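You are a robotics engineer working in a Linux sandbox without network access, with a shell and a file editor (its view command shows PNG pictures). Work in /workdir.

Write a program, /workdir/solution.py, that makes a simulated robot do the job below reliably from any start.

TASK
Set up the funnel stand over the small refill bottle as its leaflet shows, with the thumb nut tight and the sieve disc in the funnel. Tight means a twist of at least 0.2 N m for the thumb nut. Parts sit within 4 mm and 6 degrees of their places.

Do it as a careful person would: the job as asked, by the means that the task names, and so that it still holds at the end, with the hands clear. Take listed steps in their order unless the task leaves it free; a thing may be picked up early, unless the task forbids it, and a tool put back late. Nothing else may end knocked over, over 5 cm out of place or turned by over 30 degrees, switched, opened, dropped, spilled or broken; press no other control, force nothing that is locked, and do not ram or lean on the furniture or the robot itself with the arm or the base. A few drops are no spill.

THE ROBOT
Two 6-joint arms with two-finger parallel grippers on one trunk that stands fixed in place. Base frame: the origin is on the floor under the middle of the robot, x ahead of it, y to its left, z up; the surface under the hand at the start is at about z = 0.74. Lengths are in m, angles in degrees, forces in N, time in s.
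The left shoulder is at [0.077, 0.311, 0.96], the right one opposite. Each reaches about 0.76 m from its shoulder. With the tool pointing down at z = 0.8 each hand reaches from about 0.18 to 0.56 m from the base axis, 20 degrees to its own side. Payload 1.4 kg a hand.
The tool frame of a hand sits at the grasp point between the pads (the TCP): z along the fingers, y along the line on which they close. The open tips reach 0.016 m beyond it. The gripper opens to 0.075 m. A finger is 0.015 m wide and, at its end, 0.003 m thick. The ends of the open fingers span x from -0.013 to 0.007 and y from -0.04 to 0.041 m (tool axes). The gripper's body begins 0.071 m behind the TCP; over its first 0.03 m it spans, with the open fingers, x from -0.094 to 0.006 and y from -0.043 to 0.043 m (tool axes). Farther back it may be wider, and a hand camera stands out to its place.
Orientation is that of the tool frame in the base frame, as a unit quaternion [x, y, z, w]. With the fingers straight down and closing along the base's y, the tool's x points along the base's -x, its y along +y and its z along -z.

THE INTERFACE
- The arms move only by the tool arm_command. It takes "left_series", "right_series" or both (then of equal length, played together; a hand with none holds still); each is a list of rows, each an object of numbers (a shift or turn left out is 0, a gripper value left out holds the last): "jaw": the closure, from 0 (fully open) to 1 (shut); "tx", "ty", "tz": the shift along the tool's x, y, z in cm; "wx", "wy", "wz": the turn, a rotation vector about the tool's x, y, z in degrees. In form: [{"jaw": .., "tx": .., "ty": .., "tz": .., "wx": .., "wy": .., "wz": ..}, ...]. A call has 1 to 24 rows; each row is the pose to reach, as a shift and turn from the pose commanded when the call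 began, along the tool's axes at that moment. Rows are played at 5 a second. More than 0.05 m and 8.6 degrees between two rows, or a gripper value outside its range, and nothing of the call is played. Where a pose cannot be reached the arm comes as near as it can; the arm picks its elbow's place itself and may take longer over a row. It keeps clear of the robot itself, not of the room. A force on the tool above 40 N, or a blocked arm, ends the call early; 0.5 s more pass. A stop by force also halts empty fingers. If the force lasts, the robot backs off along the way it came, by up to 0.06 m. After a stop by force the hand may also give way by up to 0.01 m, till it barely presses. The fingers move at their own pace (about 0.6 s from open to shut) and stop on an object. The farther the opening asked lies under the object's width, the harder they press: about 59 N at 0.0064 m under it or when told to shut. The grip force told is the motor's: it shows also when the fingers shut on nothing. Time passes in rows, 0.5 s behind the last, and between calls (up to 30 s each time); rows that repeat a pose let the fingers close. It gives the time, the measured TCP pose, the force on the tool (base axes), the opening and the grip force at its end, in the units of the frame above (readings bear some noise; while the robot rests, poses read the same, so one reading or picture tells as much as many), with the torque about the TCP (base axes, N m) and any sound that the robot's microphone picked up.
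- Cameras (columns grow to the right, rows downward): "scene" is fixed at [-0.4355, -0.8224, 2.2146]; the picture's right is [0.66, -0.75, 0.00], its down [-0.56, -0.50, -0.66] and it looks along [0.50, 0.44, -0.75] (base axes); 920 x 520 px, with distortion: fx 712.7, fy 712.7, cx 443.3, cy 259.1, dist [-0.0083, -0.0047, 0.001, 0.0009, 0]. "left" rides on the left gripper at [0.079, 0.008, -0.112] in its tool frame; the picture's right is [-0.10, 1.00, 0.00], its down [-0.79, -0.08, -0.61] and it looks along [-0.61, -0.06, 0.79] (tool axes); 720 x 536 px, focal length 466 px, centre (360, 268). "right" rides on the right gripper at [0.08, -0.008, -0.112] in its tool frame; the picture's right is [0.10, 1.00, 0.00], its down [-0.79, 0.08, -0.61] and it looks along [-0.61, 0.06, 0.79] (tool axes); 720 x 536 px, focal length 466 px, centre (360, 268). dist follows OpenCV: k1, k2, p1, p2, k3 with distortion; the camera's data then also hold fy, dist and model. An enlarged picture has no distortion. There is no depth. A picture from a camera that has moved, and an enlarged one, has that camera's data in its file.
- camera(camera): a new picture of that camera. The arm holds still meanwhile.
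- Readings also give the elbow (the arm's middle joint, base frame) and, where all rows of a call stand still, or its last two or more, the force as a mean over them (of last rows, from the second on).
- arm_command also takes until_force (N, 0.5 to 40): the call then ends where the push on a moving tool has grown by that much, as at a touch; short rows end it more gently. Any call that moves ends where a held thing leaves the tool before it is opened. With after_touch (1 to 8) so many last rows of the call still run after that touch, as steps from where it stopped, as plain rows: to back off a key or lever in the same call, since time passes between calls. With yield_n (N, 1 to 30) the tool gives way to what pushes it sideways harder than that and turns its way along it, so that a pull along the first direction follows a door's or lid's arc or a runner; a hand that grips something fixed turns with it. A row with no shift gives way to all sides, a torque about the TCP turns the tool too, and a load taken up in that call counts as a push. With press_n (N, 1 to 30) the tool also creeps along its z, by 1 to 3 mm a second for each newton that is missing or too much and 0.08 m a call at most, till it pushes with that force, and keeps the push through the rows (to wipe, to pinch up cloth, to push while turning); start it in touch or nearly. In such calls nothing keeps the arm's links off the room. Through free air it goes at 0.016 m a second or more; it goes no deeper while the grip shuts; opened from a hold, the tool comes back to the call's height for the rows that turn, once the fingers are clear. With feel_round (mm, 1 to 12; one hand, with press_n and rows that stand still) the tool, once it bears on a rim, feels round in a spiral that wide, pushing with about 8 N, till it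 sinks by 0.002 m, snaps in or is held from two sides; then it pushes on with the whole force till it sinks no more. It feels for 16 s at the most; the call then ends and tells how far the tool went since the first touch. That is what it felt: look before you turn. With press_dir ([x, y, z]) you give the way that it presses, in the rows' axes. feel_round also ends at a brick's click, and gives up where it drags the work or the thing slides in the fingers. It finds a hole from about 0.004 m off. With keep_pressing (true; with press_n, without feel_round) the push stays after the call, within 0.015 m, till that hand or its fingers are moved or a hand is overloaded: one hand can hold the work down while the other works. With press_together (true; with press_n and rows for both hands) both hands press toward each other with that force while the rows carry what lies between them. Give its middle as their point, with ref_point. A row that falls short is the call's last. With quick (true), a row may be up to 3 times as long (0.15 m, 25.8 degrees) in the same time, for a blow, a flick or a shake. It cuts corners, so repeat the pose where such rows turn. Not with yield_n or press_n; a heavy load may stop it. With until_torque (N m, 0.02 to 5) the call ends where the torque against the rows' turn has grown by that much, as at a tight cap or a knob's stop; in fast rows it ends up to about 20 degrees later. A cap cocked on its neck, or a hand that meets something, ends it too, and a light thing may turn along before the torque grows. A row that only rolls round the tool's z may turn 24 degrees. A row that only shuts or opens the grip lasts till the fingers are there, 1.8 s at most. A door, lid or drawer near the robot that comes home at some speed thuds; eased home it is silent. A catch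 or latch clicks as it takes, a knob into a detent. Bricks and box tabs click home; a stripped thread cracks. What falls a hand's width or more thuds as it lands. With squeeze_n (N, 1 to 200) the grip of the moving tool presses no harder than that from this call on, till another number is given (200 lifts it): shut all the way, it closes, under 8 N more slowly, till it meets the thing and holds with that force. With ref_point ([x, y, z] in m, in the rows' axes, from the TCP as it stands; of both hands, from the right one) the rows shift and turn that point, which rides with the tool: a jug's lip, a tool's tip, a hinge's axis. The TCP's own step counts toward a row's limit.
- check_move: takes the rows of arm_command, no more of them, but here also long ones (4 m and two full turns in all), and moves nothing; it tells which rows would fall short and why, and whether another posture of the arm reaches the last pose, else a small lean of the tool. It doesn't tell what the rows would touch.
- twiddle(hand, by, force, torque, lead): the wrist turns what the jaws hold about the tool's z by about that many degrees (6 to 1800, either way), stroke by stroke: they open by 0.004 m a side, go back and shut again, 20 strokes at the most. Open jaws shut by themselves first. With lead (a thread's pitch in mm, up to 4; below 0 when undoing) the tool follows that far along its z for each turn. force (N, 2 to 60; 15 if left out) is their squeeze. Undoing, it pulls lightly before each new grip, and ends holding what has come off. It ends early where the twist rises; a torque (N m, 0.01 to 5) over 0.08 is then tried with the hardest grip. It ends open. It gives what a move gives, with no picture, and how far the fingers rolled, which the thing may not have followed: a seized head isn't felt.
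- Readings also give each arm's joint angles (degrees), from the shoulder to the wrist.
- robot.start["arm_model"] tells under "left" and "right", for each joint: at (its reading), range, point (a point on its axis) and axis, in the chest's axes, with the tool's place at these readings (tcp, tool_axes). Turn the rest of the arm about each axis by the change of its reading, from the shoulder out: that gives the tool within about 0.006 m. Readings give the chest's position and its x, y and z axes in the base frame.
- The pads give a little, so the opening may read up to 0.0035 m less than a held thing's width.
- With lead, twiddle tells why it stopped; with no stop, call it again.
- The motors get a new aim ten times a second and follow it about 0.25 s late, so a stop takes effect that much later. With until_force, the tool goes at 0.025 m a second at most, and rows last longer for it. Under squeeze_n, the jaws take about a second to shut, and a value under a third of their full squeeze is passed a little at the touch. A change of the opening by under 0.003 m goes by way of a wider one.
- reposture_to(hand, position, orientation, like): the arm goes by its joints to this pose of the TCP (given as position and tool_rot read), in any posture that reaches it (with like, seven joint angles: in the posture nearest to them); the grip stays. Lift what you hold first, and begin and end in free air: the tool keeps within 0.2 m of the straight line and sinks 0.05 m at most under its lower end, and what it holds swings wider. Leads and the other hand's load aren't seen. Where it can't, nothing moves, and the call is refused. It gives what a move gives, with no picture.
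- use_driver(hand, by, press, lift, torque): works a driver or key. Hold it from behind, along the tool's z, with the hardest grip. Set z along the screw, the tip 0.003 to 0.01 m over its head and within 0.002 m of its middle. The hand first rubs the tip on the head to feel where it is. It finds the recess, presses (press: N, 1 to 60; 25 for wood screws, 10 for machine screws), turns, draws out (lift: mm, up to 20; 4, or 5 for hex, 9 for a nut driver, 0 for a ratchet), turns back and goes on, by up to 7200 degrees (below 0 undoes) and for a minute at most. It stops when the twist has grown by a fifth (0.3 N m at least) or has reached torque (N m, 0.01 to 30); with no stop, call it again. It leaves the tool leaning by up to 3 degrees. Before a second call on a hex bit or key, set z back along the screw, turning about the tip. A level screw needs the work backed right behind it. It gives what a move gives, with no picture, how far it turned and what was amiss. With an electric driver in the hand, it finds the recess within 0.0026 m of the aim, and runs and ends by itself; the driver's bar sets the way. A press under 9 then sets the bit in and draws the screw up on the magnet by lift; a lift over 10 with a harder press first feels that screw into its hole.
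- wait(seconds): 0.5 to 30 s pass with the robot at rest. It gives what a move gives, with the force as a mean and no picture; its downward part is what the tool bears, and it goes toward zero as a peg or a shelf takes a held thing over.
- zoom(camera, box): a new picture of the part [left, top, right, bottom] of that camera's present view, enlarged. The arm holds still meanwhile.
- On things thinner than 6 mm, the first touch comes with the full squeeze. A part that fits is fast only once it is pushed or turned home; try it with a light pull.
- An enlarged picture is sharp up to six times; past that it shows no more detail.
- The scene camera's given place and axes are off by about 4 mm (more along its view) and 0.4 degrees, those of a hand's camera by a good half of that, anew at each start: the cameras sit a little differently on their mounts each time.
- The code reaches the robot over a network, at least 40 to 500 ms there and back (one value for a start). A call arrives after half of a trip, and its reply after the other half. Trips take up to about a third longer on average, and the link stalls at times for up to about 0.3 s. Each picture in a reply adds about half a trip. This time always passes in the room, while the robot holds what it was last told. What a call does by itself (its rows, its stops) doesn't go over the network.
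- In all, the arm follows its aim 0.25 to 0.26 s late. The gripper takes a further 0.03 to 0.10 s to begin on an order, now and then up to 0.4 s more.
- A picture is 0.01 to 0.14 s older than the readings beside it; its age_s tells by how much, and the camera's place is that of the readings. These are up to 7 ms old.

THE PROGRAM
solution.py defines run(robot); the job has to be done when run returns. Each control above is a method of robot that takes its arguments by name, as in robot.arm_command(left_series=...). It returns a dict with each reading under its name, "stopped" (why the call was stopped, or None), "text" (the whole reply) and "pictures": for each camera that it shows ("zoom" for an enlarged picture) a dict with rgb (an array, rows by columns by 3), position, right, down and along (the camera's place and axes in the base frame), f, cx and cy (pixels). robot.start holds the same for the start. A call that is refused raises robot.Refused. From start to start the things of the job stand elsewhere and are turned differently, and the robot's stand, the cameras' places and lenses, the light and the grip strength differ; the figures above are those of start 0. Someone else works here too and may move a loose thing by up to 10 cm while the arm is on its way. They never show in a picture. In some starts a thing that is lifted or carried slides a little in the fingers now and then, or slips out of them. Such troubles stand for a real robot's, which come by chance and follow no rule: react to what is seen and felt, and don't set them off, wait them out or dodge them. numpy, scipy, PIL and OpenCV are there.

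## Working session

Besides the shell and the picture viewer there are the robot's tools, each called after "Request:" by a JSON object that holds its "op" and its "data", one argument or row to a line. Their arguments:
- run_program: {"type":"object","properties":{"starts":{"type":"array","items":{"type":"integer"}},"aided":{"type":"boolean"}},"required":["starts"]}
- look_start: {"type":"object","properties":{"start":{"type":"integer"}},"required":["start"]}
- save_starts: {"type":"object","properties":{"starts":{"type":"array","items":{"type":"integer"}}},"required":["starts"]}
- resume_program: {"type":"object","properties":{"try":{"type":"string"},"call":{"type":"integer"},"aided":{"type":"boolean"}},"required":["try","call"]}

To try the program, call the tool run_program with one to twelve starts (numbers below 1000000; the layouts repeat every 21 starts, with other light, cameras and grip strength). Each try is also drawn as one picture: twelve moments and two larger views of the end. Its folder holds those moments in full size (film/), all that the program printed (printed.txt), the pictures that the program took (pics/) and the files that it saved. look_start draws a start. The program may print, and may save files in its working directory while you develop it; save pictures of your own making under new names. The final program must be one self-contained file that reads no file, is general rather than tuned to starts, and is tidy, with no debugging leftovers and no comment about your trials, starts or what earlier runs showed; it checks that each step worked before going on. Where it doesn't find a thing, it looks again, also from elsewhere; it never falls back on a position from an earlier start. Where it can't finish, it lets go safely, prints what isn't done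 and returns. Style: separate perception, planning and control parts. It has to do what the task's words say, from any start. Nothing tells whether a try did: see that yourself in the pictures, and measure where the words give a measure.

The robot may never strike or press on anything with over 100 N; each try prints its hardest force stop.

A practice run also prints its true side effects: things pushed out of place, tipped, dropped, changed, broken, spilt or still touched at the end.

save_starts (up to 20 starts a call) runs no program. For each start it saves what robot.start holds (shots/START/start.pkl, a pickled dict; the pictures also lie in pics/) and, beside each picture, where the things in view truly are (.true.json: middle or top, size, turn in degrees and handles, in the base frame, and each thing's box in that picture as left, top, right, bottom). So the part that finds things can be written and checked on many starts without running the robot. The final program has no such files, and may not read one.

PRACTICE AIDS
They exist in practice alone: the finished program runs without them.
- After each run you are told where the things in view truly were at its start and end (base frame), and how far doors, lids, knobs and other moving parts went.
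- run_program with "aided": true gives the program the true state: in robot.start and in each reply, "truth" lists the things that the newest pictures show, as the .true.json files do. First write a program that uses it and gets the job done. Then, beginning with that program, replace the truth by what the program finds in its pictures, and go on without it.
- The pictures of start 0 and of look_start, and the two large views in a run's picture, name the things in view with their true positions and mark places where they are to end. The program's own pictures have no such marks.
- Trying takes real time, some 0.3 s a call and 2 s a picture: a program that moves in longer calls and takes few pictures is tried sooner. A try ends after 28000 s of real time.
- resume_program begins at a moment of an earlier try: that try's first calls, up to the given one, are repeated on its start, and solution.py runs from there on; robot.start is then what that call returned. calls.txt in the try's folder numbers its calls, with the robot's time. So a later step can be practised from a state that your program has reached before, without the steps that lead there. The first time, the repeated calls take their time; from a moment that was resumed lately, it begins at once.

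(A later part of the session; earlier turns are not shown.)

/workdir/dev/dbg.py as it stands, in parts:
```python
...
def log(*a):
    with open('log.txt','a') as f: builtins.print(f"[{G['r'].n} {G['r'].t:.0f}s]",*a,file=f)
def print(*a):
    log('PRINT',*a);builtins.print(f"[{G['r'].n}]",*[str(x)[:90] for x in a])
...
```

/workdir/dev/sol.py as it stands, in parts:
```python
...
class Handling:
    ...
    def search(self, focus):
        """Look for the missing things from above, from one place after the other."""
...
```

```bash
cd /workdir; cat dev/src/70_handling.py dev/src/80_job.py
```

```text
# ======================================================================================
# Control: looking around, taking parts and putting them down
# ======================================================================================

MOST_SKEW = 1.3 * DEG       # of the ring arm, which has play on the post; the ring moves 1.7 mm with each degree
POST_PLAY = 2.2 * DEG       # how far the post turns in its socket, to spring back when it is let go


class Handling:
    def __init__(self, robot):
        self.rig = Rig(robot.start)
        self.arms = {side: Arm(robot, self.rig, side) for side in SIDES}
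        self.place = Workplace(robot, self.rig, self.arms)
        self.unexplored, self.rng = UNEXPLORED, np.random.default_rng(0)

    def space(self, arm, width=None, load=True, but=()):
        partner = self.arms[other(arm.side)]
        obstacles = obstacles_in(self.place, *but) + self.unexplored + arm_obstacles(self.rig, partner.side, partner.tool)
        return Space(self.rig, arm.side, obstacles, arm.width if width is None else width, arm.load if load else None)

    def go(self, arm, tool, width=None):
        """Take an arm through free air; the partner makes room if need be."""
        for _ in range(2):
            space = self.space(arm, max(arm.width, width or 0))
            for wanted in (0.03, 0.015, 0.006):
                route = space.route(arm.tool, tool, wanted)
                if route is not None:
                    return arm.travel(route, width)
            partner = self.arms[other(arm.side)]
            route = self.space(partner).route(partner.tool, self.resting(partner), 0.015)
            if route is not None and not partner.load:
                partner.travel(route)
        raise Setback(f"there is no free way for the {arm.side} arm")

    def resting(self, arm):
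        return self.rig.links(arm.side, RESTING_JOINTS[arm.side])[2]

    def rest(self, *arms):
        for arm in arms or self.arms.values():
            if norm(gap(self.resting(arm), arm.tool)[:3]) > 0.03:
                self.go(arm, self.resting(arm))

    def looks(self, plan):
        """Views from pairs of hand and tool pose, as far as these can be reached."""
        for side, tool in plan:
            self.rest(self.arms[other(side)])
            if self.space(self.arms[side]).route(self.arms[side].tool, tool, 0.015) is not None:
                with suppress(Setback):
                    self.go(self.arms[side], tool, 0)
                yield self.place.view(side)

    def looks_at(self, point, count):
        """Views of a point from above, up to count with each free hand, the nearer one first."""
        arms = sorted((arm for arm in self.arms.values() if not arm.load), key=lambda arm: -point[1] * SIDES[arm.side])
        return self.looks((arm.side, tool) for arm in arms for tool in circling_looks(self.space(arm), point, count))

    def survey(self):
        """Look over the table, correct the readings by the base, and find the things in what was seen."""
        self.rest()
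        views = [self.place.view("scene")]
        plan = searching_looks([self.space(arm) for arm in self.arms.values()], None, 12, self.rng)
        views += self.looks(sorted(plan[:8], key=lambda look: look[0]))
        sighted = [view for view in views if self.place.sight_base(view)]
        if not sighted and not any(self.place.sight_base(view) for view in self.looks(plan[8:])):
            raise Setback("the stand's base was not found")
        for side in reversed(SIDES):
            self.rest(self.arms[other(side)])
            plan = circling_looks(self.space(self.arms[side]), self.rig.base[:3, 3] + 0.02 * Z, 7)
            good = 0
            for view in self.looks((side, tool) for tool in plan):
                views.append(view)
                good += self.place.sight_base(view)
                if good == 4:
                    break
            if good < 2:
                raise Setback(f"the {side} camera did not show the base well")
        views = [self.place.corrected(view) for view in views]
        for part in self.place.missing:
            self.place.find(part, views)
        self.rest()
        self.unexplored = []

    def search(self, focus):
        """Look for the missing things from above, from one place after the other."""
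        self.rest()
        self.unexplored = UNEXPLORED
        try:
            views = [self.place.view("scene")]
            spaces = [self.space(arm) for arm in self.arms.values() if not arm.load]
            for view in self.looks(searching_looks(spaces, focus, 10, self.rng)):
                views.append(view)
                for part in self.place.missing:
                    if self.place.find(part, views, fallen=bool(part.grips)):
                        views += self.inspect(part)
                if not self.place.missing:
                    return self.place.audit(views)
        finally:
            self.unexplored = []
        raise Setback("not found: " + ", ".join(part.name for part in self.place.missing))

    def inspect(self, part):
        """Make sure of a thing by a look from nearby, with a free hand. Returns the views that it went by."""
        for view in self.looks_at(carry(self.place.loose[part], part.shape.middle), 2):
            if Outline(part.shape, self.place.loose[part], view, self.place.screens(part)).share > 0.5:
                self.place.examine(part, view)
                return [view]
        return []

    def watch(self, arm, point):
        """Bring a hand's camera to where it sees what the other hand does at a point."""
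        space, partner = self.space(arm), self.arms[other(arm.side)]
        for tool in watching_looks(space, arm.tool, point, partner.tool, obstacles_in(self.place))[:5]:
            route = space.route(arm.tool, tool)
            if route is not None:
                return arm.travel(route)

    def side_views(self, arm, point):
        return [self.place.zoom(camera, point, 0.15) for camera in (other(arm.side), "scene")]

    def approach(self, arm, part, transfer):
        """Bring the open hand near a part, looking until two views agree on its pose. Returns that pose."""
        place, frame = self.place, transfer.start
        self.rest(self.arms[other(arm.side)])
        self.go(arm, frame @ transfer.hold @ BACK_OFF, transfer.grip.opening * MM)
        for looks in range(5):
            view = place.view(arm.side)
            place.examine(part, view)
            if not looks:
                place.review(view, frame[:3, 3], part)
            if part not in place.loose or not part.near(place.loose[part], transfer.start, 20, 12):
                break
            before, frame = frame, part.nearest(place.loose[part], transfer.start)
            if looks and part.near(frame, before, 3, 3):
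                return frame
            tools = frame @ transfer.hold @ pose(np.outer([0, 0.02, 0.04], -Z))
            if np.isinf(self.space(arm, but=[part]).strain(tools)).any():
                raise Setback(f"there is no room to grip the {part.name}")
            arm.line(tools[-1], 0.01)
        raise Setback(f"the {part.name} is not where it was")

    def grasp(self, part, transfer):
        """Go to a part, see where it is now and grip it. Returns the arm."""
        arm, grip = self.arms[transfer.side], transfer.grip
        frame = self.approach(arm, part, transfer)
        tool = frame @ transfer.hold
        try:
            for back in (0.02, 0):
                arm.line(tool @ pose(-back * Z), 0.01)
            arm.settle(tool)
            arm.grip(0, part.squeeze)
            if not grip.fits(arm.width):
                raise Setback(f"the fingers did not close well on the {part.name}")
        except Setback:
            self.let_go(arm, grip)
            raise
        arm.take(part, grip, replace(self.place.whereabouts(part), frame=frame))
        del self.place.loose[part]
        return arm

    def lift(self, arm):
        """Raise the part in a hand until it is seen to be well clear of where it was."""
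        origin = arm.load.origin
        for _ in range(3):
            missing = origin.hover - height_over(arm, origin.frame) * MM
            if missing > 0.008:
                arm.line(shifted(arm.tool, missing * Z))
                self.place.check_load(arm)

    def move(self, part, transfer):
        """Take a part and leave it in the transfer's berth. A nut that is on its stud is not lifted, but only turned."""
        arm, stud = self.grasp(part, transfer), self.place.berth(STAND_SEATS[NUT])
        if part is NUT and NUT.near(arm.held, stud.frame, THREAD_START + 4, 10):
            self.leave(arm, replace(stud, frame=NUT.nearest(stud.frame, arm.held)))
        else:
            self.lift(arm)
            self.put(arm, [transfer.berth])

    def let_go(self, arm, grip):
        """Take the strain off the hand, open it and draw it back."""
        arm.load = None
        arm.follow([arm.tool])
        arm.grip(grip.opening * MM)
        arm.line(plan_retreat(self.space(arm), arm.tool))

    def hover(self, arm, berths):
        """Bring the held part over the easiest of the berths and measure where it is in relation to that."""
        place, part = self.place, arm.load.part
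        for _ in range(4):
            space = Space(self.rig, arm.side, obstacles_in(place), arm.load.grip.opening * MM)
            berth = plan_putting(space, arm.tool, arm.load, place.current(berths))
            if berth is None:
                raise Setback(f"the {part.name} cannot be put there as it is held")
            berths, receiver, above = [berth], berth.seat.receiver, shifted(berth.frame, berth.hover * Z)
            self.go(arm, above @ inv(arm.load.frame))
            arm.settle(above @ inv(arm.load.frame), 3 * MM, 2)
            point = shifted(above, -berth.seat.spare / 3 * MM * Z)[:3, 3]
            if receiver:
                self.watch(self.arms[other(arm.side)], point)
            view = place.check_load(arm)
            if receiver:
                frame, doubt = place.gauge(part, arm.held, receiver, [view, *self.side_views(arm, point)])
                if np.isinf(doubt):
                    place.find_receiver(receiver, [view, place.view(other(arm.side)), place.view("scene")])
                    continue
                arm.load.frame = inv(arm.tool) @ frame
            if part.near(arm.held, above, 12, 6):
                return berth
        raise Setback(f"the {part.name} could not be lined up with its place")

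    def insert(self, arm, berth):
        """Lower the held part into a berth. Returns whether it went home."""
        part, entry = arm.load.part, berth.seat.entry
        if part is POST and entry:
            mouth = shifted(berth.frame, entry * MM * Z)
            enter_by_corner(arm, mouth, easiest_corner(self.space(arm, load=False), mouth, arm.load))
        else:
            narrows = berth.seat.narrows
            descend(arm, berth.frame, [*np.arange(entry + 5, narrows + 20, -15), *narrows + np.array([14, 10, 7, 4, 2])])
        if berth.seat.stroke:
            return sink(arm, berth.frame, 8, 3)
        return sink(arm, berth.frame, 0, np.clip(entry / 2, 2.2, 4) if entry else 8)

    def put(self, arm, berths):
        """Leave the held part in one of the berths."""
        for _ in range(3):
            berth = self.hover(arm, berths)
            if self.insert(arm, berth):
                return self.leave(arm, berth)
            arm.follow([arm.tool])
            arm.line(shifted(berth.frame, berth.hover * Z) @ inv(arm.load.frame), 0.01)
        raise Setback(f"the {arm.load.part.name} would not go into its place")

    def leave(self, arm, berth):
        """Let go of a part that is in its berth, the nut after screwing it down, and see that it is there."""
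        part, grip, tight = arm.load.part, arm.load.grip, True
        try:
            if berth.seat.stroke:
                self.rest(self.arms[other(arm.side)])
                ends = stroke_ends(self.space(arm, 0.04, False), berth.frame, arm.load)
                tight = Screwing(arm, self.place, berth.frame, *ends).drive()
        finally:
            self.place.loose[part] = berth.frame
            self.let_go(arm, grip)
        view = self.place.view(arm.side)
        if berth.seat is STAND_SEATS[part]:
            self.confirm(arm, part, berth, view, tight)
        else:
            self.place.examine(part, view)

    def confirm(self, arm, part, berth, view, tight):
        """Count a part as mounted if the cameras show it in its place on the stand."""
        point = berth.frame[:3, 3] + 0.01 * Z
        if berth.seat.stroke:
            self.watch(self.arms[other(arm.side)], point)
        frame, doubt = self.place.gauge(part, berth.frame, berth.seat.receiver, [view, *self.side_views(arm, point)], belief(3, 3))
        del self.place.loose[part]
        if np.isinf(doubt):
            raise Setback(f"the {part.name} does not show in its place")
        if not tight or not part.near(frame, berth.frame, *berth.seat.limits):
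            self.place.loose[part] = frame
            raise Setback(f"the {part.name} does not sit right")
        self.place.mounted.append(part)

    def ring_pose(self):
        """The mounted ring arm's pose in relation to the base, by a look from above."""
        home = self.place.things[RING_ARM]
        for view in self.looks_at(carry(home, [0.06, 0, -0.06]), 3):
            frame, doubt = self.place.gauge(RING_ARM, home, BASE, [view], belief(3, [2, 2, 5]))
            if np.isfinite(doubt) and Outline(RING_ARM.shape, frame, view, self.place.screens(RING_ARM)).share > 0.6:
                return frame
        raise Setback("the ring arm does not show well from above")

    def align_ring(self):
        """Returns whether the ring is over the bottle. If not, its arm is turned back, and the nut is due again."""
        place, home, frame = self.place, self.place.things[RING_ARM], self.ring_pose()
        skew = gap(frame, home)[5]
        if abs(skew) < MOST_SKEW:
            return True
        transfer = plan_transfer(self.rig, RING_ARM, Berth(frame), [Berth(home)], [], obstacles_in(place, RING_ARM), 0)
        if transfer is None:
            raise Setback("there is no way to turn the ring arm straight")
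        place.unmount(RING_ARM, frame)
        try:
            arm = self.grasp(RING_ARM, transfer)
            place.unmount(NUT)
            try:
                twist(arm, home[:3, 3], -skew - np.sign(skew) * POST_PLAY)
            finally:
                place.loose[RING_ARM] = home
                self.let_go(arm, transfer.grip)
        finally:
            place.loose.pop(RING_ARM, None)
            place.mounted.append(RING_ARM)
        return False

    def check_stand(self):
        """Look the stand over from two sides. Returns the parts that show neither in their places nor elsewhere."""
        views = list(self.looks_at(carry(self.rig.base, [0, 0, 0.12]), 1))
        self.rest()
        return self.place.audit([*views, self.place.view("scene")])


# ======================================================================================
# The job
# ======================================================================================

MOST_MOVES, MOST_SETBACKS, MOST_ALIGNMENTS = 70, 10, 3


class Job:
    def __init__(self, robot):
        self.handling = Handling(robot)
        self.place, self.arms = self.handling.place, self.handling.arms.values()
        self.last_place, self.sought = None, set()
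        self.setbacks, self.alignments, self.straight, self.checked = 0, 0, False, False

    @property
    def undone(self):
        return [part for part in STAND_SEATS if part not in self.place.mounted]

    def park_loads(self):
        for arm in self.arms:
            if arm.load:
                self.handling.put(arm, [*sum(parking(self.place, arm.load.part), []), arm.load.origin])

    def mount(self, part):
        """Move a part onto the stand, or a step of the way; or else move aside what hinders that."""
        part, transfer = plan_step(self.place, part, 0.4 * max(0, self.setbacks - 1))
        self.last_place = self.place.loose[part][:3, 3]
        if transfer is None:
            del self.place.loose[part]
            raise Setback(f"there is no way to take the {part.name}")
        self.handling.move(part, transfer)

    def move(self):
        """Do the next thing that brings the job on."""
        missing = set(self.place.missing)
        self.sought &= missing
        if self.handling.unexplored:
            self.handling.survey()
        elif not self.undone:
            for part in self.handling.check_stand():
                print(f"The {part.name} does not show in its place.")
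            self.checked = not self.undone
        elif missing - self.sought or self.undone[0] in missing:
            self.sought = missing
            self.handling.search(self.last_place)
        elif any(arm.load for arm in self.arms):
            self.park_loads()
        elif self.undone[0] is FUNNEL and not self.straight and self.alignments < MOST_ALIGNMENTS:
            self.alignments += 1
            self.straight = self.handling.align_ring()
        else:
            self.mount(self.undone[0])

    def attempt(self, step):
        try:
            step()
        except Exception as trouble:
            print(f"Setback: {trouble}.")
            self.setbacks += 1

    def do(self):
        for _ in range(MOST_MOVES):
            left = len(self.undone)
            if self.checked or self.setbacks == MOST_SETBACKS:
                break
            self.attempt(self.move)
            if len(self.undone) < left:
                self.setbacks = 0
        for step in (self.park_loads, self.park_loads, self.handling.rest):
            self.attempt(step)


def run(robot):
    job = Job(robot)
    job.do()
    if job.undone:
        print("Not in place: " + ", ".join(part.name for part in job.undone) + ".")
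    else:
        print("The funnel stand is set up.")
```

```bash
cd /workdir; cat dev/dbg.py dev/faults.py dev/off.py dev/ed.py dev/lg.sh tmp/fa.py
```

```text
# ---------------------------------------------------------------- development only
import pickle,time,json,os,traceback,builtins
np.set_printoptions(precision=1,suppress=True,linewidth=220)
U=np.array([1e3,1e3,1e3,1/DEG,1/DEG,1/DEG]);G={}
def log(*a):
    with open('log.txt','a') as f: builtins.print(f"[{G['r'].n} {G['r'].t:.0f}s]",*a,file=f)
def print(*a):
    log('PRINT',*a);builtins.print(f"[{G['r'].n}]",*[str(x)[:90] for x in a])
T0,CAP=time.time(),2800
class Capped(BaseException): pass
class Spy:
    def __init__(s,robot): s.r=robot;s.start=robot.start;s.Refused=robot.Refused;s.n=0;s.t=0;s.last=robot.start;s.truth={};s.seen={}
    def __getattr__(s,k):
        def f(**kw):
            if time.time()-T0>CAP or s.n>1100: raise Capped()
            r=getattr(s.r,k)(**kw);s.n+=1;s.last=r;s.t=r.get('time',s.t)
            for t in r.get('truth',[]):
                key=t['name'].split()[-1];old=s.truth.get(key);s.truth[key]=t;s.seen[key]=s.n
                held=[a.load.part.name.split()[-1] for a in G['h'].arms.values() if a.load] if 'h' in G else []
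                if old and key not in held and key not in G.get('busy',()) and norm(np.subtract(old['centre'],t['centre']))>.003: log('   MOVED',key,old['centre'],'->',t['centre'],'tilt',t['tilt'],'yaw',old['yaw'],t['yaw'])
            if k=='arm_command':
                sd='left' if 'left_series' in kw else 'right';rows=kw[sd+'_series']
                with open('raw.txt','a') as f: builtins.print(s.n,sd,len(rows),{a:round(b,2) for a,b in rows[-1].items()},{a:b for a,b in kw.items() if 'series' not in a},r[sd+'_position'],r[sd+'_joint angles'],r[sd+'_ft_force'],r[sd+'_wrist_torque'],[l for l in r['text'].split('\n') if not l.startswith(('left_','right_','chest','time'))],file=f)
            odd=[l for l in r['text'].split('\n') if l.strip() and not l.startswith(('left_','right_','chest','time')) and 'allow a turn' not in l]
            if odd and k in('arm_command','wait'): log('   TEXT',[o[:150] for o in odd])
            return r
        return f
    def tr(s,p):
        n=p.name.split()[-1];t=s.truth.get(n);return f"T{'' if s.seen.get(n,0)>s.n-4 else '(old)'}:{t['centre']} y{t['yaw']} t{t['tilt']}" if t else ''
NPIC=[0]
def draw(view,items,tag='',screens=()):
    im=np.ascontiguousarray(view.rgb[:,:,::-1])
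    for (sh,T),col in zip(items,[(0,255,0),(255,0,255),(255,255,0),(0,255,255)]*5):
        for p in Outline(sh,T,view,[s for s in list(screens)+items if s[0] is not sh]).pixels: cv2.circle(im,(int(p[0]*8),int(p[1]*8)),7,col,-1,cv2.LINE_AA,3)
    NPIC[0]+=1;cv2.putText(im,f'{NPIC[0]} {tag}',(3,18),0,0.6,(0,0,255),2);cv2.imwrite(f'd{NPIC[0]:03d}.jpg',im);return f'd{NPIC[0]}'
FITS=[];_fit=fit
def fit(shape,guess,views,*a,**k):
    f=_fit(shape,guess,views,*a,**k);FITS.append((shape,views[0],f));del FITS[:-40];return f
def wrap(owner,name,before=None,after=None):
    old=owner[name] if isinstance(owner,dict) else getattr(owner,name)
    def new(*a,**k):
        st=before(*a) if before else None;r=old(*a,**k)
        try:
            if after: after(st,r,*a)
        except Exception: log('DBGERR',traceback.format_exc()[-300:])
        return r
    owner.__setitem__(name,new) if isinstance(owner,dict) else setattr(owner,name,new)
def sf(f): return f'{f.score:.2f}/{f.share:.2f}'
def rel(p,T,ref):
    e=gap(p.nearest(T,ref),ref);R=ref[:3,:3];return np.r_[R.T@e[:3],R.T@e[3:]]*U
def a_exam(old,r,w,p,v):
    T=w.loose.get(p);fs=[f for sh,_,f in FITS[-2-p.reversible:]];G['busy']=G.get('busy',())
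    log(' examine',p.name,*map(sf,fs),'NONE' if T is None else ('at',(T[:3,3]*1e3).round().tolist(),'tilt',round(angle_between(T[:3,2],Z)/DEG),'d',(gap(p.nearest(T,old),old)*U).round(1).tolist()),G['r'].tr(p),draw(v,[(p.shape,fs[0].frame if T is None else T)],'exam '+p.name,w.screens()))
wrap(Workplace,'examine',lambda w,p,v:w.loose.get(p),a_exam)
def a_rev(old,r,w,v,*a):
    for p,T in old.items():
        if p not in w.loose: log('  review LOST',p.name,draw(v,[(p.shape,T)],'lost',w.screens()))
        elif not p.near(w.loose[p],T,8,6): log('  review moved',p.name,gap(p.nearest(w.loose[p],T),T)*U,G['r'].tr(p),draw(v,[(p.shape,w.loose[p])],'moved',w.screens()))
wrap(Workplace,'review',lambda w,*a:dict(w.loose),a_rev)
def b_load(w,a): FITS.clear();return a.load.frame
def a_load(old,v,w,a): (G.get('screw') and FITS[-1][2].score>.7) or log(' load',[sf(f) for _,_,f in FITS],gap(a.load.frame,old)*U,'w',round(a.width*1e3,1),draw(v,[(a.load.part.shape,a.held)],'load'))
wrap(Workplace,'check_load',b_load,a_load)
def a_gauge(_,r,w,p,exp,rec,views,*a):
    for (_,v,an),(_,_,f) in zip(FITS[::2],FITS[1::2]):
        home=w.things[rec];drift=rec.nearest(an.frame,home)@inv(home)
        log('    ',v.camera,sf(an),sf(f),rel(p,inv(drift)@f.frame,exp),draw(v,[(p.shape,f.frame),(rec.shape,an.frame)],v.camera+' '+p.name))
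    log(' gauge',p.name,rel(p,r[0],exp),'sd %.1f'%(r[1]*1e3),G['r'].tr(p))
wrap(Workplace,'gauge',lambda *a:FITS.clear(),a_gauge)
def a_find(old,r,w,p,views,*a):
    if len(views)>5 and not os.path.exists('views.pkl'):
        with open('views.pkl','wb') as f: Pk(f).dump((w.rig,[{k:x for k,x in vars(v).items() if k not in('soft','screens')} for v in views],G['r'].truth))
    if len(views)>1 and G['r'].n>60:
        with open(f"find_{G.get('mv')}_{p.name.split()[-1]}.pkl",'wb') as f: Pk(f).dump((w.rig,[{k:x for k,x in vars(v).items() if k not in('soft','screens')} for v in views],G['r'].truth,w.others(p)))
    if len(views)>1: log('  find',p.name,len(views),r and (w.loose[p][:3,3]*1e3).round(),r and round(angle_between(w.loose[p][:3,2],Z)/DEG),G['r'].tr(p))
wrap(Workplace,'find',None,a_find)
wrap(Workplace,'sight_base',None,lambda _,r,w,v:log('  base',v.camera,r,sf(FITS[-1][2]) if FITS else ''))
def b_take(h,p,t):
    G['part']=p.name.split()[-1];log('TAKE',p.name,t.side,p.grips.index(t.grip),'lean',round(np.arcsin(-(t.start@t.hold)[2,0])/DEG),'cost %.1f'%t.cost,'->',t.berth.seat.receiver.name if t.berth.seat.receiver else (t.berth.frame[:3,3].round(2),round(angle_between(t.berth.frame[:3,2],Z)/DEG)))
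wrap(Handling,'move',b_take)
def a_carry(_,r,a,frames,**k):
    if 'berth' in G and a.load: log('     carry',len(frames),rel(a.load.part,a.held,G['berth'].frame),'M %.2f'%a.torque[2],'w %.1f'%(a.width*1e3),r or '')
wrap(Arm,'carry',None,a_carry)
wrap(globals(),'descend',None,lambda _,r,a,f,hs:log('     descended',rel(a.load.part,a.held,shifted(f,hs[-1]*MM*Z)),'lead',a.lead*U))
wrap(Handling,'insert',lambda h,a,b:G.update(berth=b),lambda _,r,*a:log(' insert',r))
wrap(Screwing,'drive',lambda s:G.update(screw=1) or log(' screw',round(s.first/DEG),round(s.last/DEG)),lambda _,r,*a:G.pop('screw') and log(' screwed',r))
def a_stroke(nm):
    def f(a0,r,s):
        t=G['r'].truth
        log('     ',nm,r,round((a0-s.angle)/DEG),'axis',(s.axis[:3,3]*1e3).round(1),'hand',rel(NUT,s.arm.tool@inv(s.taken),s.axis)[:3],'grip',((s.taken[:3,3]-s.hold[:3,3])*1e3).round(1),'M %.2f'%s.arm.torque[2],'w %.1f'%(s.arm.width*1e3),*(['N',t['nut']['centre'][2],t['nut']['yaw'],'A',t['arm']['yaw'],t['arm']['tilt'],'P',t['post']['yaw']] if 'nut' in t else []))
    return f
for nm in('run_down','tighten'): wrap(Screwing,nm,lambda s:s.angle,a_stroke(nm))
wrap(Handling,'ring_pose',None,lambda _,r,h:log(' ring',gap(r,h.place.things[RING_ARM])*U,G['r'].tr(RING_ARM),G['r'].tr(POST)))
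wrap(Handling,'align_ring',lambda h:G.update(part='arm'))
wrap(globals(),'twist',lambda a,p,an:a.tool,lambda t,r,a,p,an:log(' twist',round(an/DEG,1),gap(a.tool,t)*U,'M',a.torque[2],G['r'].tr(RING_ARM),G['r'].tr(POST),G['r'].tr(NUT)))
wrap(Workplace,'audit',lambda w,v:(FITS.clear(),list(w.mounted))[1],lambda m,r,w,v:log(' audit',len(v),[p.name for p in r],[p.name for p in m if p not in w.mounted],[sf(f) for _,_,f in FITS][:21]))
wrap(globals(),'agreeing',None,lambda _,r,p,g,pr,s:len(r)<len(s) and log('     dropped',[i for i,x in enumerate(s) if not any(x is y for y in r)],'of',len(s)))
JOINTS=[]
wrap(Arm,'send',lambda a,c,*x,**k:[a.reading,a.command,*c],lambda c,r,a,*x,**k:JOINTS.append((G['r'].n,a.side,bool(a.load),r,np.array(c),a.reading)))
def b_attempt(job,step):
    def traced():
        try: step()
        except Setback: raise
        except Exception as e: log(traceback.format_exc()[-900:]);print('BUG',repr(e)[:100]);raise Capped()
    return traced
_attempt=Job.attempt;Job.attempt=lambda job,step:_attempt(job,b_attempt(job,step))
def b_grip(a,w,*x):
    if w==0 and not a.load: G['pre']=a.tool;G['busy']=[G['part'],'arm' if G['part']=='nut' else '']
def a_grip(_,r,a,w,*x):
    if w==0 and not a.load and not G.get('screw'): log(' grip w %.1f'%(a.width*1e3),'miss',G.get('miss'),'shift',gap(a.tool,G['pre'])*U)
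wrap(Arm,'grip',b_grip,a_grip)
wrap(Arm,'settle',None,lambda _,r,a,goal,*x:G.update(miss=(goal[:3,:3].T@-a.miss(goal)[:3]*1e3).round(1)))
PARTS={p.name:p for p in THINGS}
class Pk(pickle.Pickler):
    def persistent_id(s,o):
        if isinstance(o,Part): return 'P'+o.name
        if isinstance(o,Spy): return 'R'
        if isinstance(o,type) and globals().get(o.__name__) is o and o.__module__==Part.__module__: return 'C'+o.__name__
def save(job):
    cams=job.place.cameras;job.place.cameras=None
    with open(f"job{G['r'].n}.pkl",'wb') as f: Pk(f).dump((job.handling,{k:v for k,v in vars(job).items() if k not in('handling','place','arms')}))
    job.place.cameras=cams
def load(robot,path):
    class Un(pickle.Unpickler):
        def persistent_load(s,k): return robot if k=='R' else PARTS[k[1:]] if k[0]=='P' else globals()[k[1:]]
    return Un(open(path,'rb')).load()
def b_move(job):
    G['h']=job.handling;G['busy']=();G['mv']=G['r'].n;log('MOVE cpu %.0f'%time.process_time());save(job)
wrap(Job,'move',b_move)
_run=run
def run(robot):
    G['r']=Spy(robot)
    try: _run(G['r'])
    except Capped: print('CAPPED')
    except Exception: print(traceback.format_exc()[-700:])
    pickle.dump(JOINTS,open('joints.pkl','wb'));log('cwd',os.getcwd())
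    builtins.print('calls',G['r'].n,'time %.0f'%G['r'].t,'cpu %.0f'%time.process_time())


# ---------------------------------------------------------------- development only: forced drops
START=int(os.getcwd().split('start')[-1]) if 'start' in os.getcwd() else 0
FRNG=np.random.default_rng(START+SEED);DROPS=list(DROP_PARTS(START))
def b_put(h,arm,berths):
    part=arm.load.part
    if part in DROPS and berths[0].seat.receiver not in(None,HOLDER):
        DROPS.remove(part);b=plan_putting(Space(h.rig,arm.side,obstacles_in(h.place),arm.load.grip.opening*MM),arm.tool,arm.load,berths)
        route=b and h.space(arm).route(arm.tool,shifted(b.frame,b.hover*Z)@inv(arm.load.frame),.015)
        if route is None: return
        route=route[:max(1,int(len(route)*FRNG.uniform(.1,.9)))]
        route[-1]=pivoted(route[-1],route[-1][:3,3],FRNG.normal(size=3)*DROP_TILT*DEG);arm.follow(route)
        log('FAULT drop',part.name,(arm.held[:3,3]*1e3).round(),round(angle_between(arm.held[:3,2],Z)/DEG))
        arm.robot.arm_command(**{arm.side+'_series':[{'jaw':0}]*4});arm.grip(0)
wrap(Handling,'put',b_put)
def b_stop(job):
    if STOP_AFTER in job.place.mounted: print('STOP');raise Capped()
wrap(Job,'move',b_stop)
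import sys,glob,pickle,json,time
sys.path.insert(0,'/workdir/dev')
from sol import *
import sol
from vis import *
exec(open('/workdir/dev/truthlib.py').read())
np.set_printoptions(precision=1,suppress=True,linewidth=200)
U=np.array([1e3,1e3,1e3,1/DEG,1/DEG,1/DEG]);PARTS={p.name:p for p in THINGS}
class Un(pickle.Unpickler):
    def persistent_load(s,k): return None if k=='R' else PARTS[k[1:]] if k[0]=='P' else getattr(sol,k[1:])
def load(path): return Un(open(glob.glob('/workdir/runs/'+path)[0],'rb')).load()
def pic(run,name):
    d=json.load(open(f'/workdir/runs/{run}/pics/{name}.json'));d['rgb']=cv2.imread(f'/workdir/runs/{run}/pics/{name}.png')[:,:,::-1].copy();return d
def pics_by_call(run):
    calls=[int(l.split()[0]) for l in open(f'/workdir/runs/{run}/calls.txt') if l.split()[-1] in('camera','zoom')]
    names=[f.split('/')[-1][:-4] for f in sorted(glob.glob(f'/workdir/runs/{run}/pics/*.png'),key=lambda f:int(f.split('/')[-1].split('_')[0]))][3:]
    return dict(zip(calls,names))
def overlay(view,items,screens=()):
    im=np.ascontiguousarray(view.rgb[:,:,::-1])
    for (sh,T),col in zip(items,[(0,255,0),(255,0,255),(255,255,0),(0,255,255)]*5):
        for p in Outline(sh,T,view,list(screens)).pixels: cv2.circle(im,(int(p[0]*8),int(p[1]*8)),7,col,-1,cv2.LINE_AA,3)
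    return im
def sub(f,a,b,n=1):
    import glob
    f=glob.glob('/workdir/dev/src/'+f+'*')[0] if f[0].isdigit() else '/workdir/dev/'+f
    s=open(f).read();assert s.count(a)>=1,(f,a);assert n!=1 or s.count(a)==1,('many',f,a);open(f,'w').write(s.replace(a,b))
#!/bin/bash
# lg.sh RUNGLOB from to [exclude-regex] : part of a log
for f in /workdir/runs/$1/log.txt; do echo "== $f"; awk -F'[][ ]' -v a=${2:-0} -v b=${3:-99999} '$2>=a && $2<=b' $f | grep -v "${4:-^$}" | sed 's/  */ /g' | cut -c1-${W:-170} | head -${N:-60}; done

DROP_PARTS=lambda s:[(RING_ARM,NUT,CUP),(RING_ARM,NUT,SIEVE),(RING_ARM,NUT,FUNNEL),(CUP,BOTTLE,NUT),(POST,RING_ARM,SIEVE),(BOTTLE,POST,FUNNEL)][s%6]
DROP_TILT,STOP_AFTER,SEED=5,None,0
```

```bash
cd /workdir; cat tmp/v4.py tmp/f1.py tmp/f4.py tmp/r1.py | head -150; df -h /workdir | tail -1
```

```text
import sys;sys.path.insert(0,'/workdir/dev')
from off import *
def views_at(run,h,calls):
    out=[];m=pics_by_call(run)
    for c in calls:
        name=m[c];cam=name.split('_')[1];v=View(cam,pic(run,name))
        v.hands=[(cam,v.told@inv(h.rig.mounts[cam]),0.0)] if cam in SIDES else []
        h.place.corrected(v);col=table_colour(v,h.place.screens());v.table_colour=col if col is not None else h.place.table_colours[cam];out.append(v)
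    return out
if __name__=='__main__':
  for run,job in(('033_start9','job69'),('033_start1','job79')):
    h,_=load(f'{run}/{job}.pkl');m=pics_by_call(run);calls=[c for c in m if c>int(job[3:])][:7];vs=views_at(run,h,calls);print(calls,[v.camera for v in vs])
    others=h.place.others(CUP);ims=[]
    for n in range(2,7):
      for fallen in(0,1):
        t=time.time();f=locate(CUP,vs[:n],others,[b.frame for b in h.place.berths(CUP)],fallen=fallen)
        print(n,fallen,None if f is None else ((carry(f,CUP.shape.middle)*1e3).round(),round(angle_between(f[:3,2],Z)/DEG)),round(time.time()-t,1))
from v4 import *
def dump(path):
    rig,vs,truth,others=load(path);out=[]
    for d in vs:
        v=View.__new__(View);vars(v).update(d);v.soft=cv2.GaussianBlur(v.rgb.astype(np.float32)+12,(0,0),0.8)
        w=Workplace.__new__(Workplace);w.rig=rig;out.append(w.corrected(v))
    return rig,out,truth,others
def crops(vs,pt,h=150,items=(),screens=()):
    ims=[]
    for v in vs:
        c=v.pixels(pt).astype(int)
        if (c<0).any() or (c>v.size).any(): continue
        hh=h if v.camera!='scene' else h//3;c=np.clip(c,hh,v.size-hh);ims.append(overlay(v,items,screens)[c[1]-hh:c[1]+hh,c[0]-hh:c[0]+hh])
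    return ims
if __name__=='__main__':
    ims=[]
    for a in sys.argv[1:]:
        rig,vs,truth,others=dump(a);ims+=crops(vs,truth[a.split('_')[-1][:-4]]['centre'])[:5]
    mosaic(ims,5,(360,360),'/workdir/tmp/a.png')
from f1 import *
for a in sys.argv[1:]:
  for path in sorted(glob.glob('/workdir/runs/'+a)):
    rig,vs,truth,others=dump(path[14:]);k=path.split('_')[-1][:-4];p=KEY[k];out=[]
    for n in sorted({2,3,min(5,len(vs)),len(vs)}):
        if n>len(vs): continue
        f=locate(p,vs[:n],others,fallen=True);out.append(f"{n}:"+('-' if f is None else f"{((carry(f,p.shape.middle)-truth[k]['centre'])*1e3).round()} t{angle_between(f[:3,2],Z)/DEG:.0f}"))
    print(path[14:],'t',truth[k]['tilt'],*out,flush=True)
import sys;sys.path.insert(0,'/workdir/dev')
from off import *
run=sys.argv[1];names=sys.argv[2].split(',')
jobs=sorted(glob.glob(f'runs/{run}/job*'),key=lambda f:int(f.split('job')[1][:-4]))
for part in STAND_SEATS:
    if part.name.split()[-1] not in names: continue
    for j in jobs[1:]:
        h,v=load(j[5:]);pl=h.place
        if [p for p in STAND_SEATS if p not in pl.mounted][0] is part: break
    for rest in part.rests[(part is not POST):]:
        out=[]
        for spot,yaw in (((.33,-.3),0),((.33,-.3),90),((.33,-.3),180),((.38,.0),45),((.6,-.3),0),((.6,-.3),180),((.6,-.3),270)):
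            pl.loose[part]=pose([*spot,0])@spin(yaw*DEG)@part.lying(rest,30*DEG)[0];t0=time.time()
            t=plan_move(pl,part,pl.berths(part,[STAND_SEATS]),0)
            out.append(('NONE' if t is None else f"{t.side[0]}{part.grips.index(t.grip)} c{t.cost:.1f} >{t.berth.seat.receiver.name if t.berth.seat.receiver else round(angle_between(t.berth.frame[:3,2],Z)/DEG)}")+f' {time.time()-t0:.0f}s')
        print(part.name,rest,' | '.join(out),flush=True)
/dev/vda        252G  6.8G   75G   9% /
```

```bash
cd /workdir; grep -n "load \[" runs/034_start10/log.txt | head -12 | cut -c1-220; echo; grep -h "load \[" runs/03[24]_*/log.txt | awk '{n=gsub(/\//,"/"); print n}' | sort -n | uniq -c; ls runs/034_start10 | grep job
```

```text
43:[68 201s]  load ['0.60/0.87', '0.60/0.87', '0.60/0.87', '0.60/0.87', '0.40/0.92', '0.38/0.93', '0.33/0.84', '0.35/0.95'] [-0.4 -0.2  0.8 -0.4 -0.6  0.1] w 56.3 d5
44:[71 211s]  load ['0.66/0.88', '0.66/0.88', '0.67/0.88', '0.38/0.99', '0.88/0.84', '0.42/0.95', '0.75/0.83', '0.38/0.93'] [ -6.6   0.2 -13.3  -0.2  28.4   0.2] w 56.3 d6
52:[75 217s]  load ['0.34/0.79', '0.35/0.81', '0.27/0.86', '0.34/0.79', '0.22/0.79', '0.35/0.86', '0.25/0.81', '0.52/0.89', '0.27/0.81', '0.53/0.89'] [  7.    1.8  15.5   0.6 -27.1  -0.4] w 56.3 d10
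55:[78 224s]  load ['0.55/0.88', '0.55/0.88', '0.55/0.88', '0.55/0.87', '0.40/0.85', '0.35/0.95', '0.39/0.83', '0.34/0.94'] [-1.1 -0.1  0.6 -0.1 -1.4  0.1] w 56.3 d11
65:[99 251s]  load ['0.60/0.89', '0.60/0.89', '0.60/0.89', '0.59/0.89', '0.36/0.88', '0.38/0.97', '0.35/0.86', '0.35/0.94'] [ 0.  -0.1 -0.4 -0.  -1.   0. ] w 56.8 d15
66:[102 261s]  load ['0.62/0.89', '0.62/0.89', '0.62/0.89', '0.60/0.89', '0.38/0.86', '0.39/0.94', '0.85/0.86', '0.38/0.94'] [ -5.8  -0.1 -16.2   5.5  28.1  -3.7] w 56.8 d16
73:[107 269s]  load ['0.35/0.84', '0.37/0.86', '0.22/0.86', '0.35/0.84', '0.30/0.82', '0.30/0.89', '0.25/0.77', '0.45/0.91', '0.36/0.85', '0.45/0.89'] [0. 0. 0. 0. 0. 0.] w 56.8 d20
85:[132 310s]  load ['0.67/0.93', '0.67/0.93', '0.67/0.93', '0.67/0.93', '0.44/0.93', '0.55/0.98', '0.37/0.85', '0.47/0.95'] [ 1.  -1.2 -0.6 -0.5 -0.8  0.1] w 56.7 d24
86:[137 328s]  load ['0.64/0.88', '0.64/0.88', '0.64/0.90', '0.64/0.90', '0.40/0.94', '0.42/0.93', '0.32/0.86', '0.42/0.93'] [-1.5  1.5 -0.1  0.2 -0.6 -0. ] w 56.7 d25
105:[169 375s]  load ['0.66/0.74', '0.64/0.82', '0.54/0.93', '0.48/0.97', '0.48/0.97', '0.66/0.74', '0.66/0.74', '0.66/0.74', '0.45/0.75', '0.47/0.73', '0.14/0.87', '0.20/0.94'] [ 0.7 -0.5  3.1 -0.3  1.6  0.1] w 46.8 d34
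106:[175 390s]  load ['0.67/0.75', '0.66/0.84', '0.64/0.89', '0.53/0.96', '0.54/0.96', '0.67/0.75', '0.66/0.84', '0.66/0.73', '0.33/0.78', '0.33/0.82', '0.20/0.85', '0.17/0.85'] [ 0.3  0.2  3.9 -0.2  2.2  0.1] w 46.8 d35
119:[193 425s]  load ['0.66/0.72', '0.64/0.86', '0.56/0.92', '0.52/0.96', '0.53/0.96', '0.66/0.72', '0.66/0.73', '0.63/0.83', '0.19/0.86', '0.36/0.81', '0.18/0.89', '0.18/0.84'] [-2.3  0.9  1.9  0.1  0.8 -0. ] w 46.8 d39

    242 1
      6 2
     12 3
     16 4
      5 5
     40 6
      1 7
    241 8
      2 9
      5 10
     15 11
     41 12
job0.pkl
job104.pkl
job118.pkl
job153.pkl
job208.pkl
job223.pkl
job266.pkl
job281.pkl
job289.pkl
job326.pkl
job344.pkl
job376.pkl
job414.pkl
job449.pkl
job489.pkl
job53.pkl
job56.pkl
job58.pkl
job73.pkl
job75.pkl
job88.pkl
```

```bash
cd /workdir; python3 - <<'E'
import glob,re
import numpy as np
for f in sorted(glob.glob('runs/03[234]_*/log.txt')):
    part=None
    for l in open(f):
        if 'TAKE' in l: part=l.split('TAKE')[1].split()[0:2]
        if ' load [' in l:
            m=re.search(r"\] \[([^\]]*)\] w",l)
            v=np.array(m.group(1).split(),float)
            if np.abs(v[3:]).max()>5 or np.abs(v[:3]).max()>7: print(f.split('/')[1],part,re.sub(r' +',' ',l.strip()).replace("'","")[:210])
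E
```

```text
032_start1 ['bottle', 'right'] [90 289s] load [0.64/0.89, 0.64/0.89, 0.60/0.92, 0.46/0.96, 0.46/0.96, 0.64/0.89, 0.64/0.89, 0.64/0.89, 0.29/0.78, 0.27/0.82, 0.16/0.89, 0.21/0.85] [ 0.3 -0.7 7.5 0.4 3.3 -0.2] w 46.7 d13
032_start1 ['thumb', 'nut'] [299 841s] load [0.51/0.69, 0.51/0.69, 0.49/0.74, 0.55/0.79, 0.51/0.76, 0.62/0.82, 0.39/0.47, 0.39/0.81] [ -5.4 -0.5 0.8 -0.1 -15.6 0.2] w 25.8 d59
032_start12 ['thumb', 'nut'] [422 884s] load [0.56/0.82, 0.56/0.82, 0.67/0.70, 0.38/0.94, 0.56/0.59, 0.45/0.75, 0.62/0.60, 0.44/0.71] [15.2 0.3 7.6 -0.5 12.6 0.8] w 25.3 d67
032_start15 ['bottle', 'right'] [98 263s] load [0.64/0.91, 0.64/0.91, 0.59/0.93, 0.46/0.96, 0.46/0.96, 0.64/0.91, 0.62/0.92, 0.47/0.94, 0.23/0.87, 0.43/0.94, 0.19/0.87, 0.22/0.96] [ 2.3 -0.2 7.5 0.7 3.7 -0.3] w 46.4 d13
032_start2 ['bottle', 'right'] [97 272s] load [0.66/0.87, 0.66/0.87, 0.66/0.88, 0.49/0.96, 0.49/0.96, 0.66/0.87, 0.65/0.81, 0.50/0.88, 0.29/0.87, 0.50/0.88, 0.15/0.88, 0.19/0.95] [ 1.6 0.6 8.8 0.5 4.5 -0.3] w 46.5 d13
032_start5 ['bottle', 'right'] [95 249s] load [0.65/0.89, 0.65/0.89, 0.61/0.92, 0.46/0.97, 0.47/0.97, 0.65/0.89, 0.64/0.86, 0.65/0.89, 0.27/0.84, 0.44/0.83, 0.15/0.90, 0.17/0.82] [ 0.7 -0.2 8.3 0.1 3.9 -0.1] w 46.9 d13
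032_start9 ['bottle', 'right'] [97 265s] load [0.62/0.88, 0.62/0.89, 0.58/0.91, 0.47/0.96, 0.47/0.96, 0.62/0.88, 0.62/0.84, 0.46/0.89, 0.26/0.89, 0.45/0.89, 0.17/0.81, 0.20/0.92] [ 1.9 0.2 7.6 0.4 4.1 -0.2] w 46.9 d13
033_start0 ['bottle', 'right'] [109 335s] load [0.71/0.89, 0.72/0.88, 0.72/0.89, 0.45/0.99, 0.44/0.99] [-1.2 -1.4 7.1 0.4 1.2 -0. ] w 45.7 d16
034_start1 ['bottle', 'right'] [91 285s] load [0.63/0.85, 0.64/0.87, 0.58/0.92, 0.46/0.96, 0.46/0.96, 0.63/0.85, 0.63/0.84, 0.63/0.85, 0.32/0.78, 0.31/0.87, 0.14/0.89, 0.20/0.84] [ 0.6 -0.8 7.1 0.5 3.1 -0.3] w 46.8 d13
034_start10 ['drip', 'cup'] [71 211s] load [0.66/0.88, 0.66/0.88, 0.67/0.88, 0.38/0.99, 0.88/0.84, 0.42/0.95, 0.75/0.83, 0.38/0.93] [ -6.6 0.2 -13.3 -0.2 28.4 0.2] w 56.3 d6
034_start10 ['drip', 'cup'] [75 217s] load [0.34/0.79, 0.35/0.81, 0.27/0.86, 0.34/0.79, 0.22/0.79, 0.35/0.86, 0.25/0.81, 0.52/0.89, 0.27/0.81, 0.53/0.89] [ 7. 1.8 15.5 0.6 -27.1 -0.4] w 56.3 d10
034_start10 ['drip', 'cup'] [102 261s] load [0.62/0.89, 0.62/0.89, 0.62/0.89, 0.60/0.89, 0.38/0.86, 0.39/0.94, 0.85/0.86, 0.38/0.94] [ -5.8 -0.1 -16.2 5.5 28.1 -3.7] w 56.8 d16
034_start11 ['bottle', 'right'] [127 353s] load [0.46/0.85, 0.47/0.85, 0.47/0.85, 0.67/0.72, 0.67/0.72, 0.56/0.68, 0.64/0.73, 0.31/0.57, 0.26/0.98, 0.21/0.49, 0.14/0.93] [20.2 -0.5 42.7 -0.2 -0.4 0.1] w 22.1 d14
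034_start11 ['bottle', 'right'] [134 359s] load [0.71/0.71] [ 1.5 0.4 8.2 0.4 1.2 -0.2] w 22.0 d18
034_start12 ['thumb', 'nut'] [327 754s] load [0.59/0.83, 0.59/0.83, 0.59/0.76, 0.49/0.86, 0.47/0.81, 0.39/0.84, 0.48/0.89, 0.37/0.82] [ 0.5 -0.5 0.5 -0.1 6.5 0.1] w 24.8 d67
034_start12 ['thumb', 'nut'] [334 765s] load [0.63/0.82, 0.63/0.82, 0.44/0.64, 0.65/0.80, 0.65/0.62, 0.52/0.64, 0.64/0.59, 0.53/0.50] [ 3.6 -0.5 -0.2 -0.3 -5.6 0.2] w 25.3 d68
034_start12 ['thumb', 'nut'] [365 819s] load [0.00/0.00, 0.00/0.00, 0.48/0.71, 0.67/0.60, 0.55/0.40, 0.40/0.55, 0.74/0.49, 0.53/0.44] [-1.3 -0.2 1. -0.1 -5.1 0.2] w 25.5 d72
034_start12 ['thumb', 'nut'] [378 844s] load [0.00/0.00, 0.00/0.00, 0.64/0.55, 0.63/0.61, 0.66/0.41, 0.49/0.35, 0.71/0.40, 0.55/0.54] [ 1.9 0.2 -1.1 0.1 6.8 -0.1] w 25.6 d74
034_start14 ['bottle', 'right'] [100 255s] load [0.64/0.91, 0.65/0.91, 0.61/0.93, 0.49/0.97, 0.48/0.97, 0.64/0.91, 0.64/0.91, 0.65/0.91, 0.27/0.84, 0.31/0.89, 0.15/0.86, 0.16/0.90] [ 0.5 0.3 8.2 0.7 4.1 -0.3] w 45.8 d13
034_start15 ['bottle', 'right'] [123 322s] load [0.65/0.89, 0.66/0.89, 0.58/0.93, 0.47/0.97, 0.47/0.96, 0.65/0.89, 0.64/0.84, 0.65/0.89, 0.30/0.88, 0.46/0.90, 0.16/0.86, 0.18/0.89] [ 0.6 0.7 8.6 0.4 3.9 -0.2] w 46.6 d18
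034_start15 ['bottle', 'right'] [133 339s] load [0.21/0.87, 0.21/0.87, 0.21/0.84, 0.35/0.63, 0.35/0.63, 0.61/0.52, 0.20/0.87, 0.62/0.53, 0.18/0.84, 0.42/0.48, 0.10/0.87] [48.9 -0.6 20.4 0.4 16.9 -0.3] w 22.1 d19
034_start17 ['post', 'left'] [157 382s] load [0.66/0.59, 0.82/0.60, 0.82/0.60, 0.81/0.60] [10.3 -0.1 14.1 -0. -1.3 -0.1] w 15.2 d27
034_start17 ['post', 'left'] [159 383s] load [0.65/0.58, 0.84/0.58, 0.64/0.58] [ 3.2 -0.4 8.9 0. 1.2 0.1] w 15.2 d28
034_start17 ['bottle', 'right'] [184 432s] load [0.53/0.90, 0.55/0.88, 0.22/0.99, 0.53/0.90, 0.42/0.91, 0.69/0.97, 0.55/0.95, 0.34/0.88, 0.25/0.95, 0.34/0.85] [-4.4 -0.3 -8.8 0.9 -6.6 0.7] w 45.6 d33
034_start17 ['bottle', 'right'] [223 512s] load [0.53/0.90, 0.54/0.90, 0.46/0.90, 0.43/0.94, 0.53/0.90, 0.51/0.92, 0.51/0.93, 0.68/0.93, 0.40/0.84, 0.44/0.86, 0.26/0.74] [30.5 -1.7 22.8 -0.8 22.3 -0.5] w 45.6 d42
034_start17 ['bottle', 'right'] [228 518s] load [0.58/0.93, 0.67/0.92, 0.66/0.97, 0.69/0.97, 0.67/0.92, 0.58/0.94, 0.43/0.93, 0.34/0.90, 0.49/0.87, 0.18/0.96, 0.56/0.95] [-1.7 0.2 16. -0.5 1.2 -0.2] w 45.6 d46
034_start17 ['bottle', 'right'] [242 529s] load [0.44/0.94, 0.53/0.98, 0.57/0.99, 0.53/0.98, 0.57/0.98, 0.48/0.94, 0.38/0.96, 0.42/0.90, 0.18/0.96, 0.53/0.97] [-1.6 0.2 11.9 -0.5 0.6 -0.2] w 45.6 d54
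034_start17 ['bottle', 'right'] [248 537s] load [0.44/0.95, 0.56/0.98, 0.56/0.98, 0.22/0.99, 0.45/0.95, 0.14/1.00, 0.38/0.93, 0.08/0.84, 0.51/0.98] [-15.6 0.7 4. -0.2 -3. -0. ] w 45.9 d58
034_start17 ['ring', 'arm'] [421 842s] load [0.41/0.71, 0.41/0.71, 0.20/0.83, 0.67/0.67, 0.36/1.00, 0.42/0.65, 0.19/0.72, 0.25/0.61] [-1.2 0.2 -1.9 0.1 -8.2 0. ] w 14.7 d98
034_start9 ['thumb', 'nut'] [779 1544s] load [0.58/0.71, 0.58/0.71, 0.44/0.91, 0.54/0.68, 0.69/0.72, 0.49/0.52, 0.60/0.57, 0.43/0.56] [15.6 0.6 3.5 -0.6 24. 0.7] w 25.5 d111
034_start9 ['thumb', 'nut'] [936 1841s] load [0.65/0.74, 0.65/0.74, 0.61/0.74, 0.74/0.67, 0.50/0.79, 0.55/0.69, 0.54/0.74, 0.51/0.78] [-2.1 0.6 2.5 0.2 -5.5 -0.1] w 24.9 d125
```

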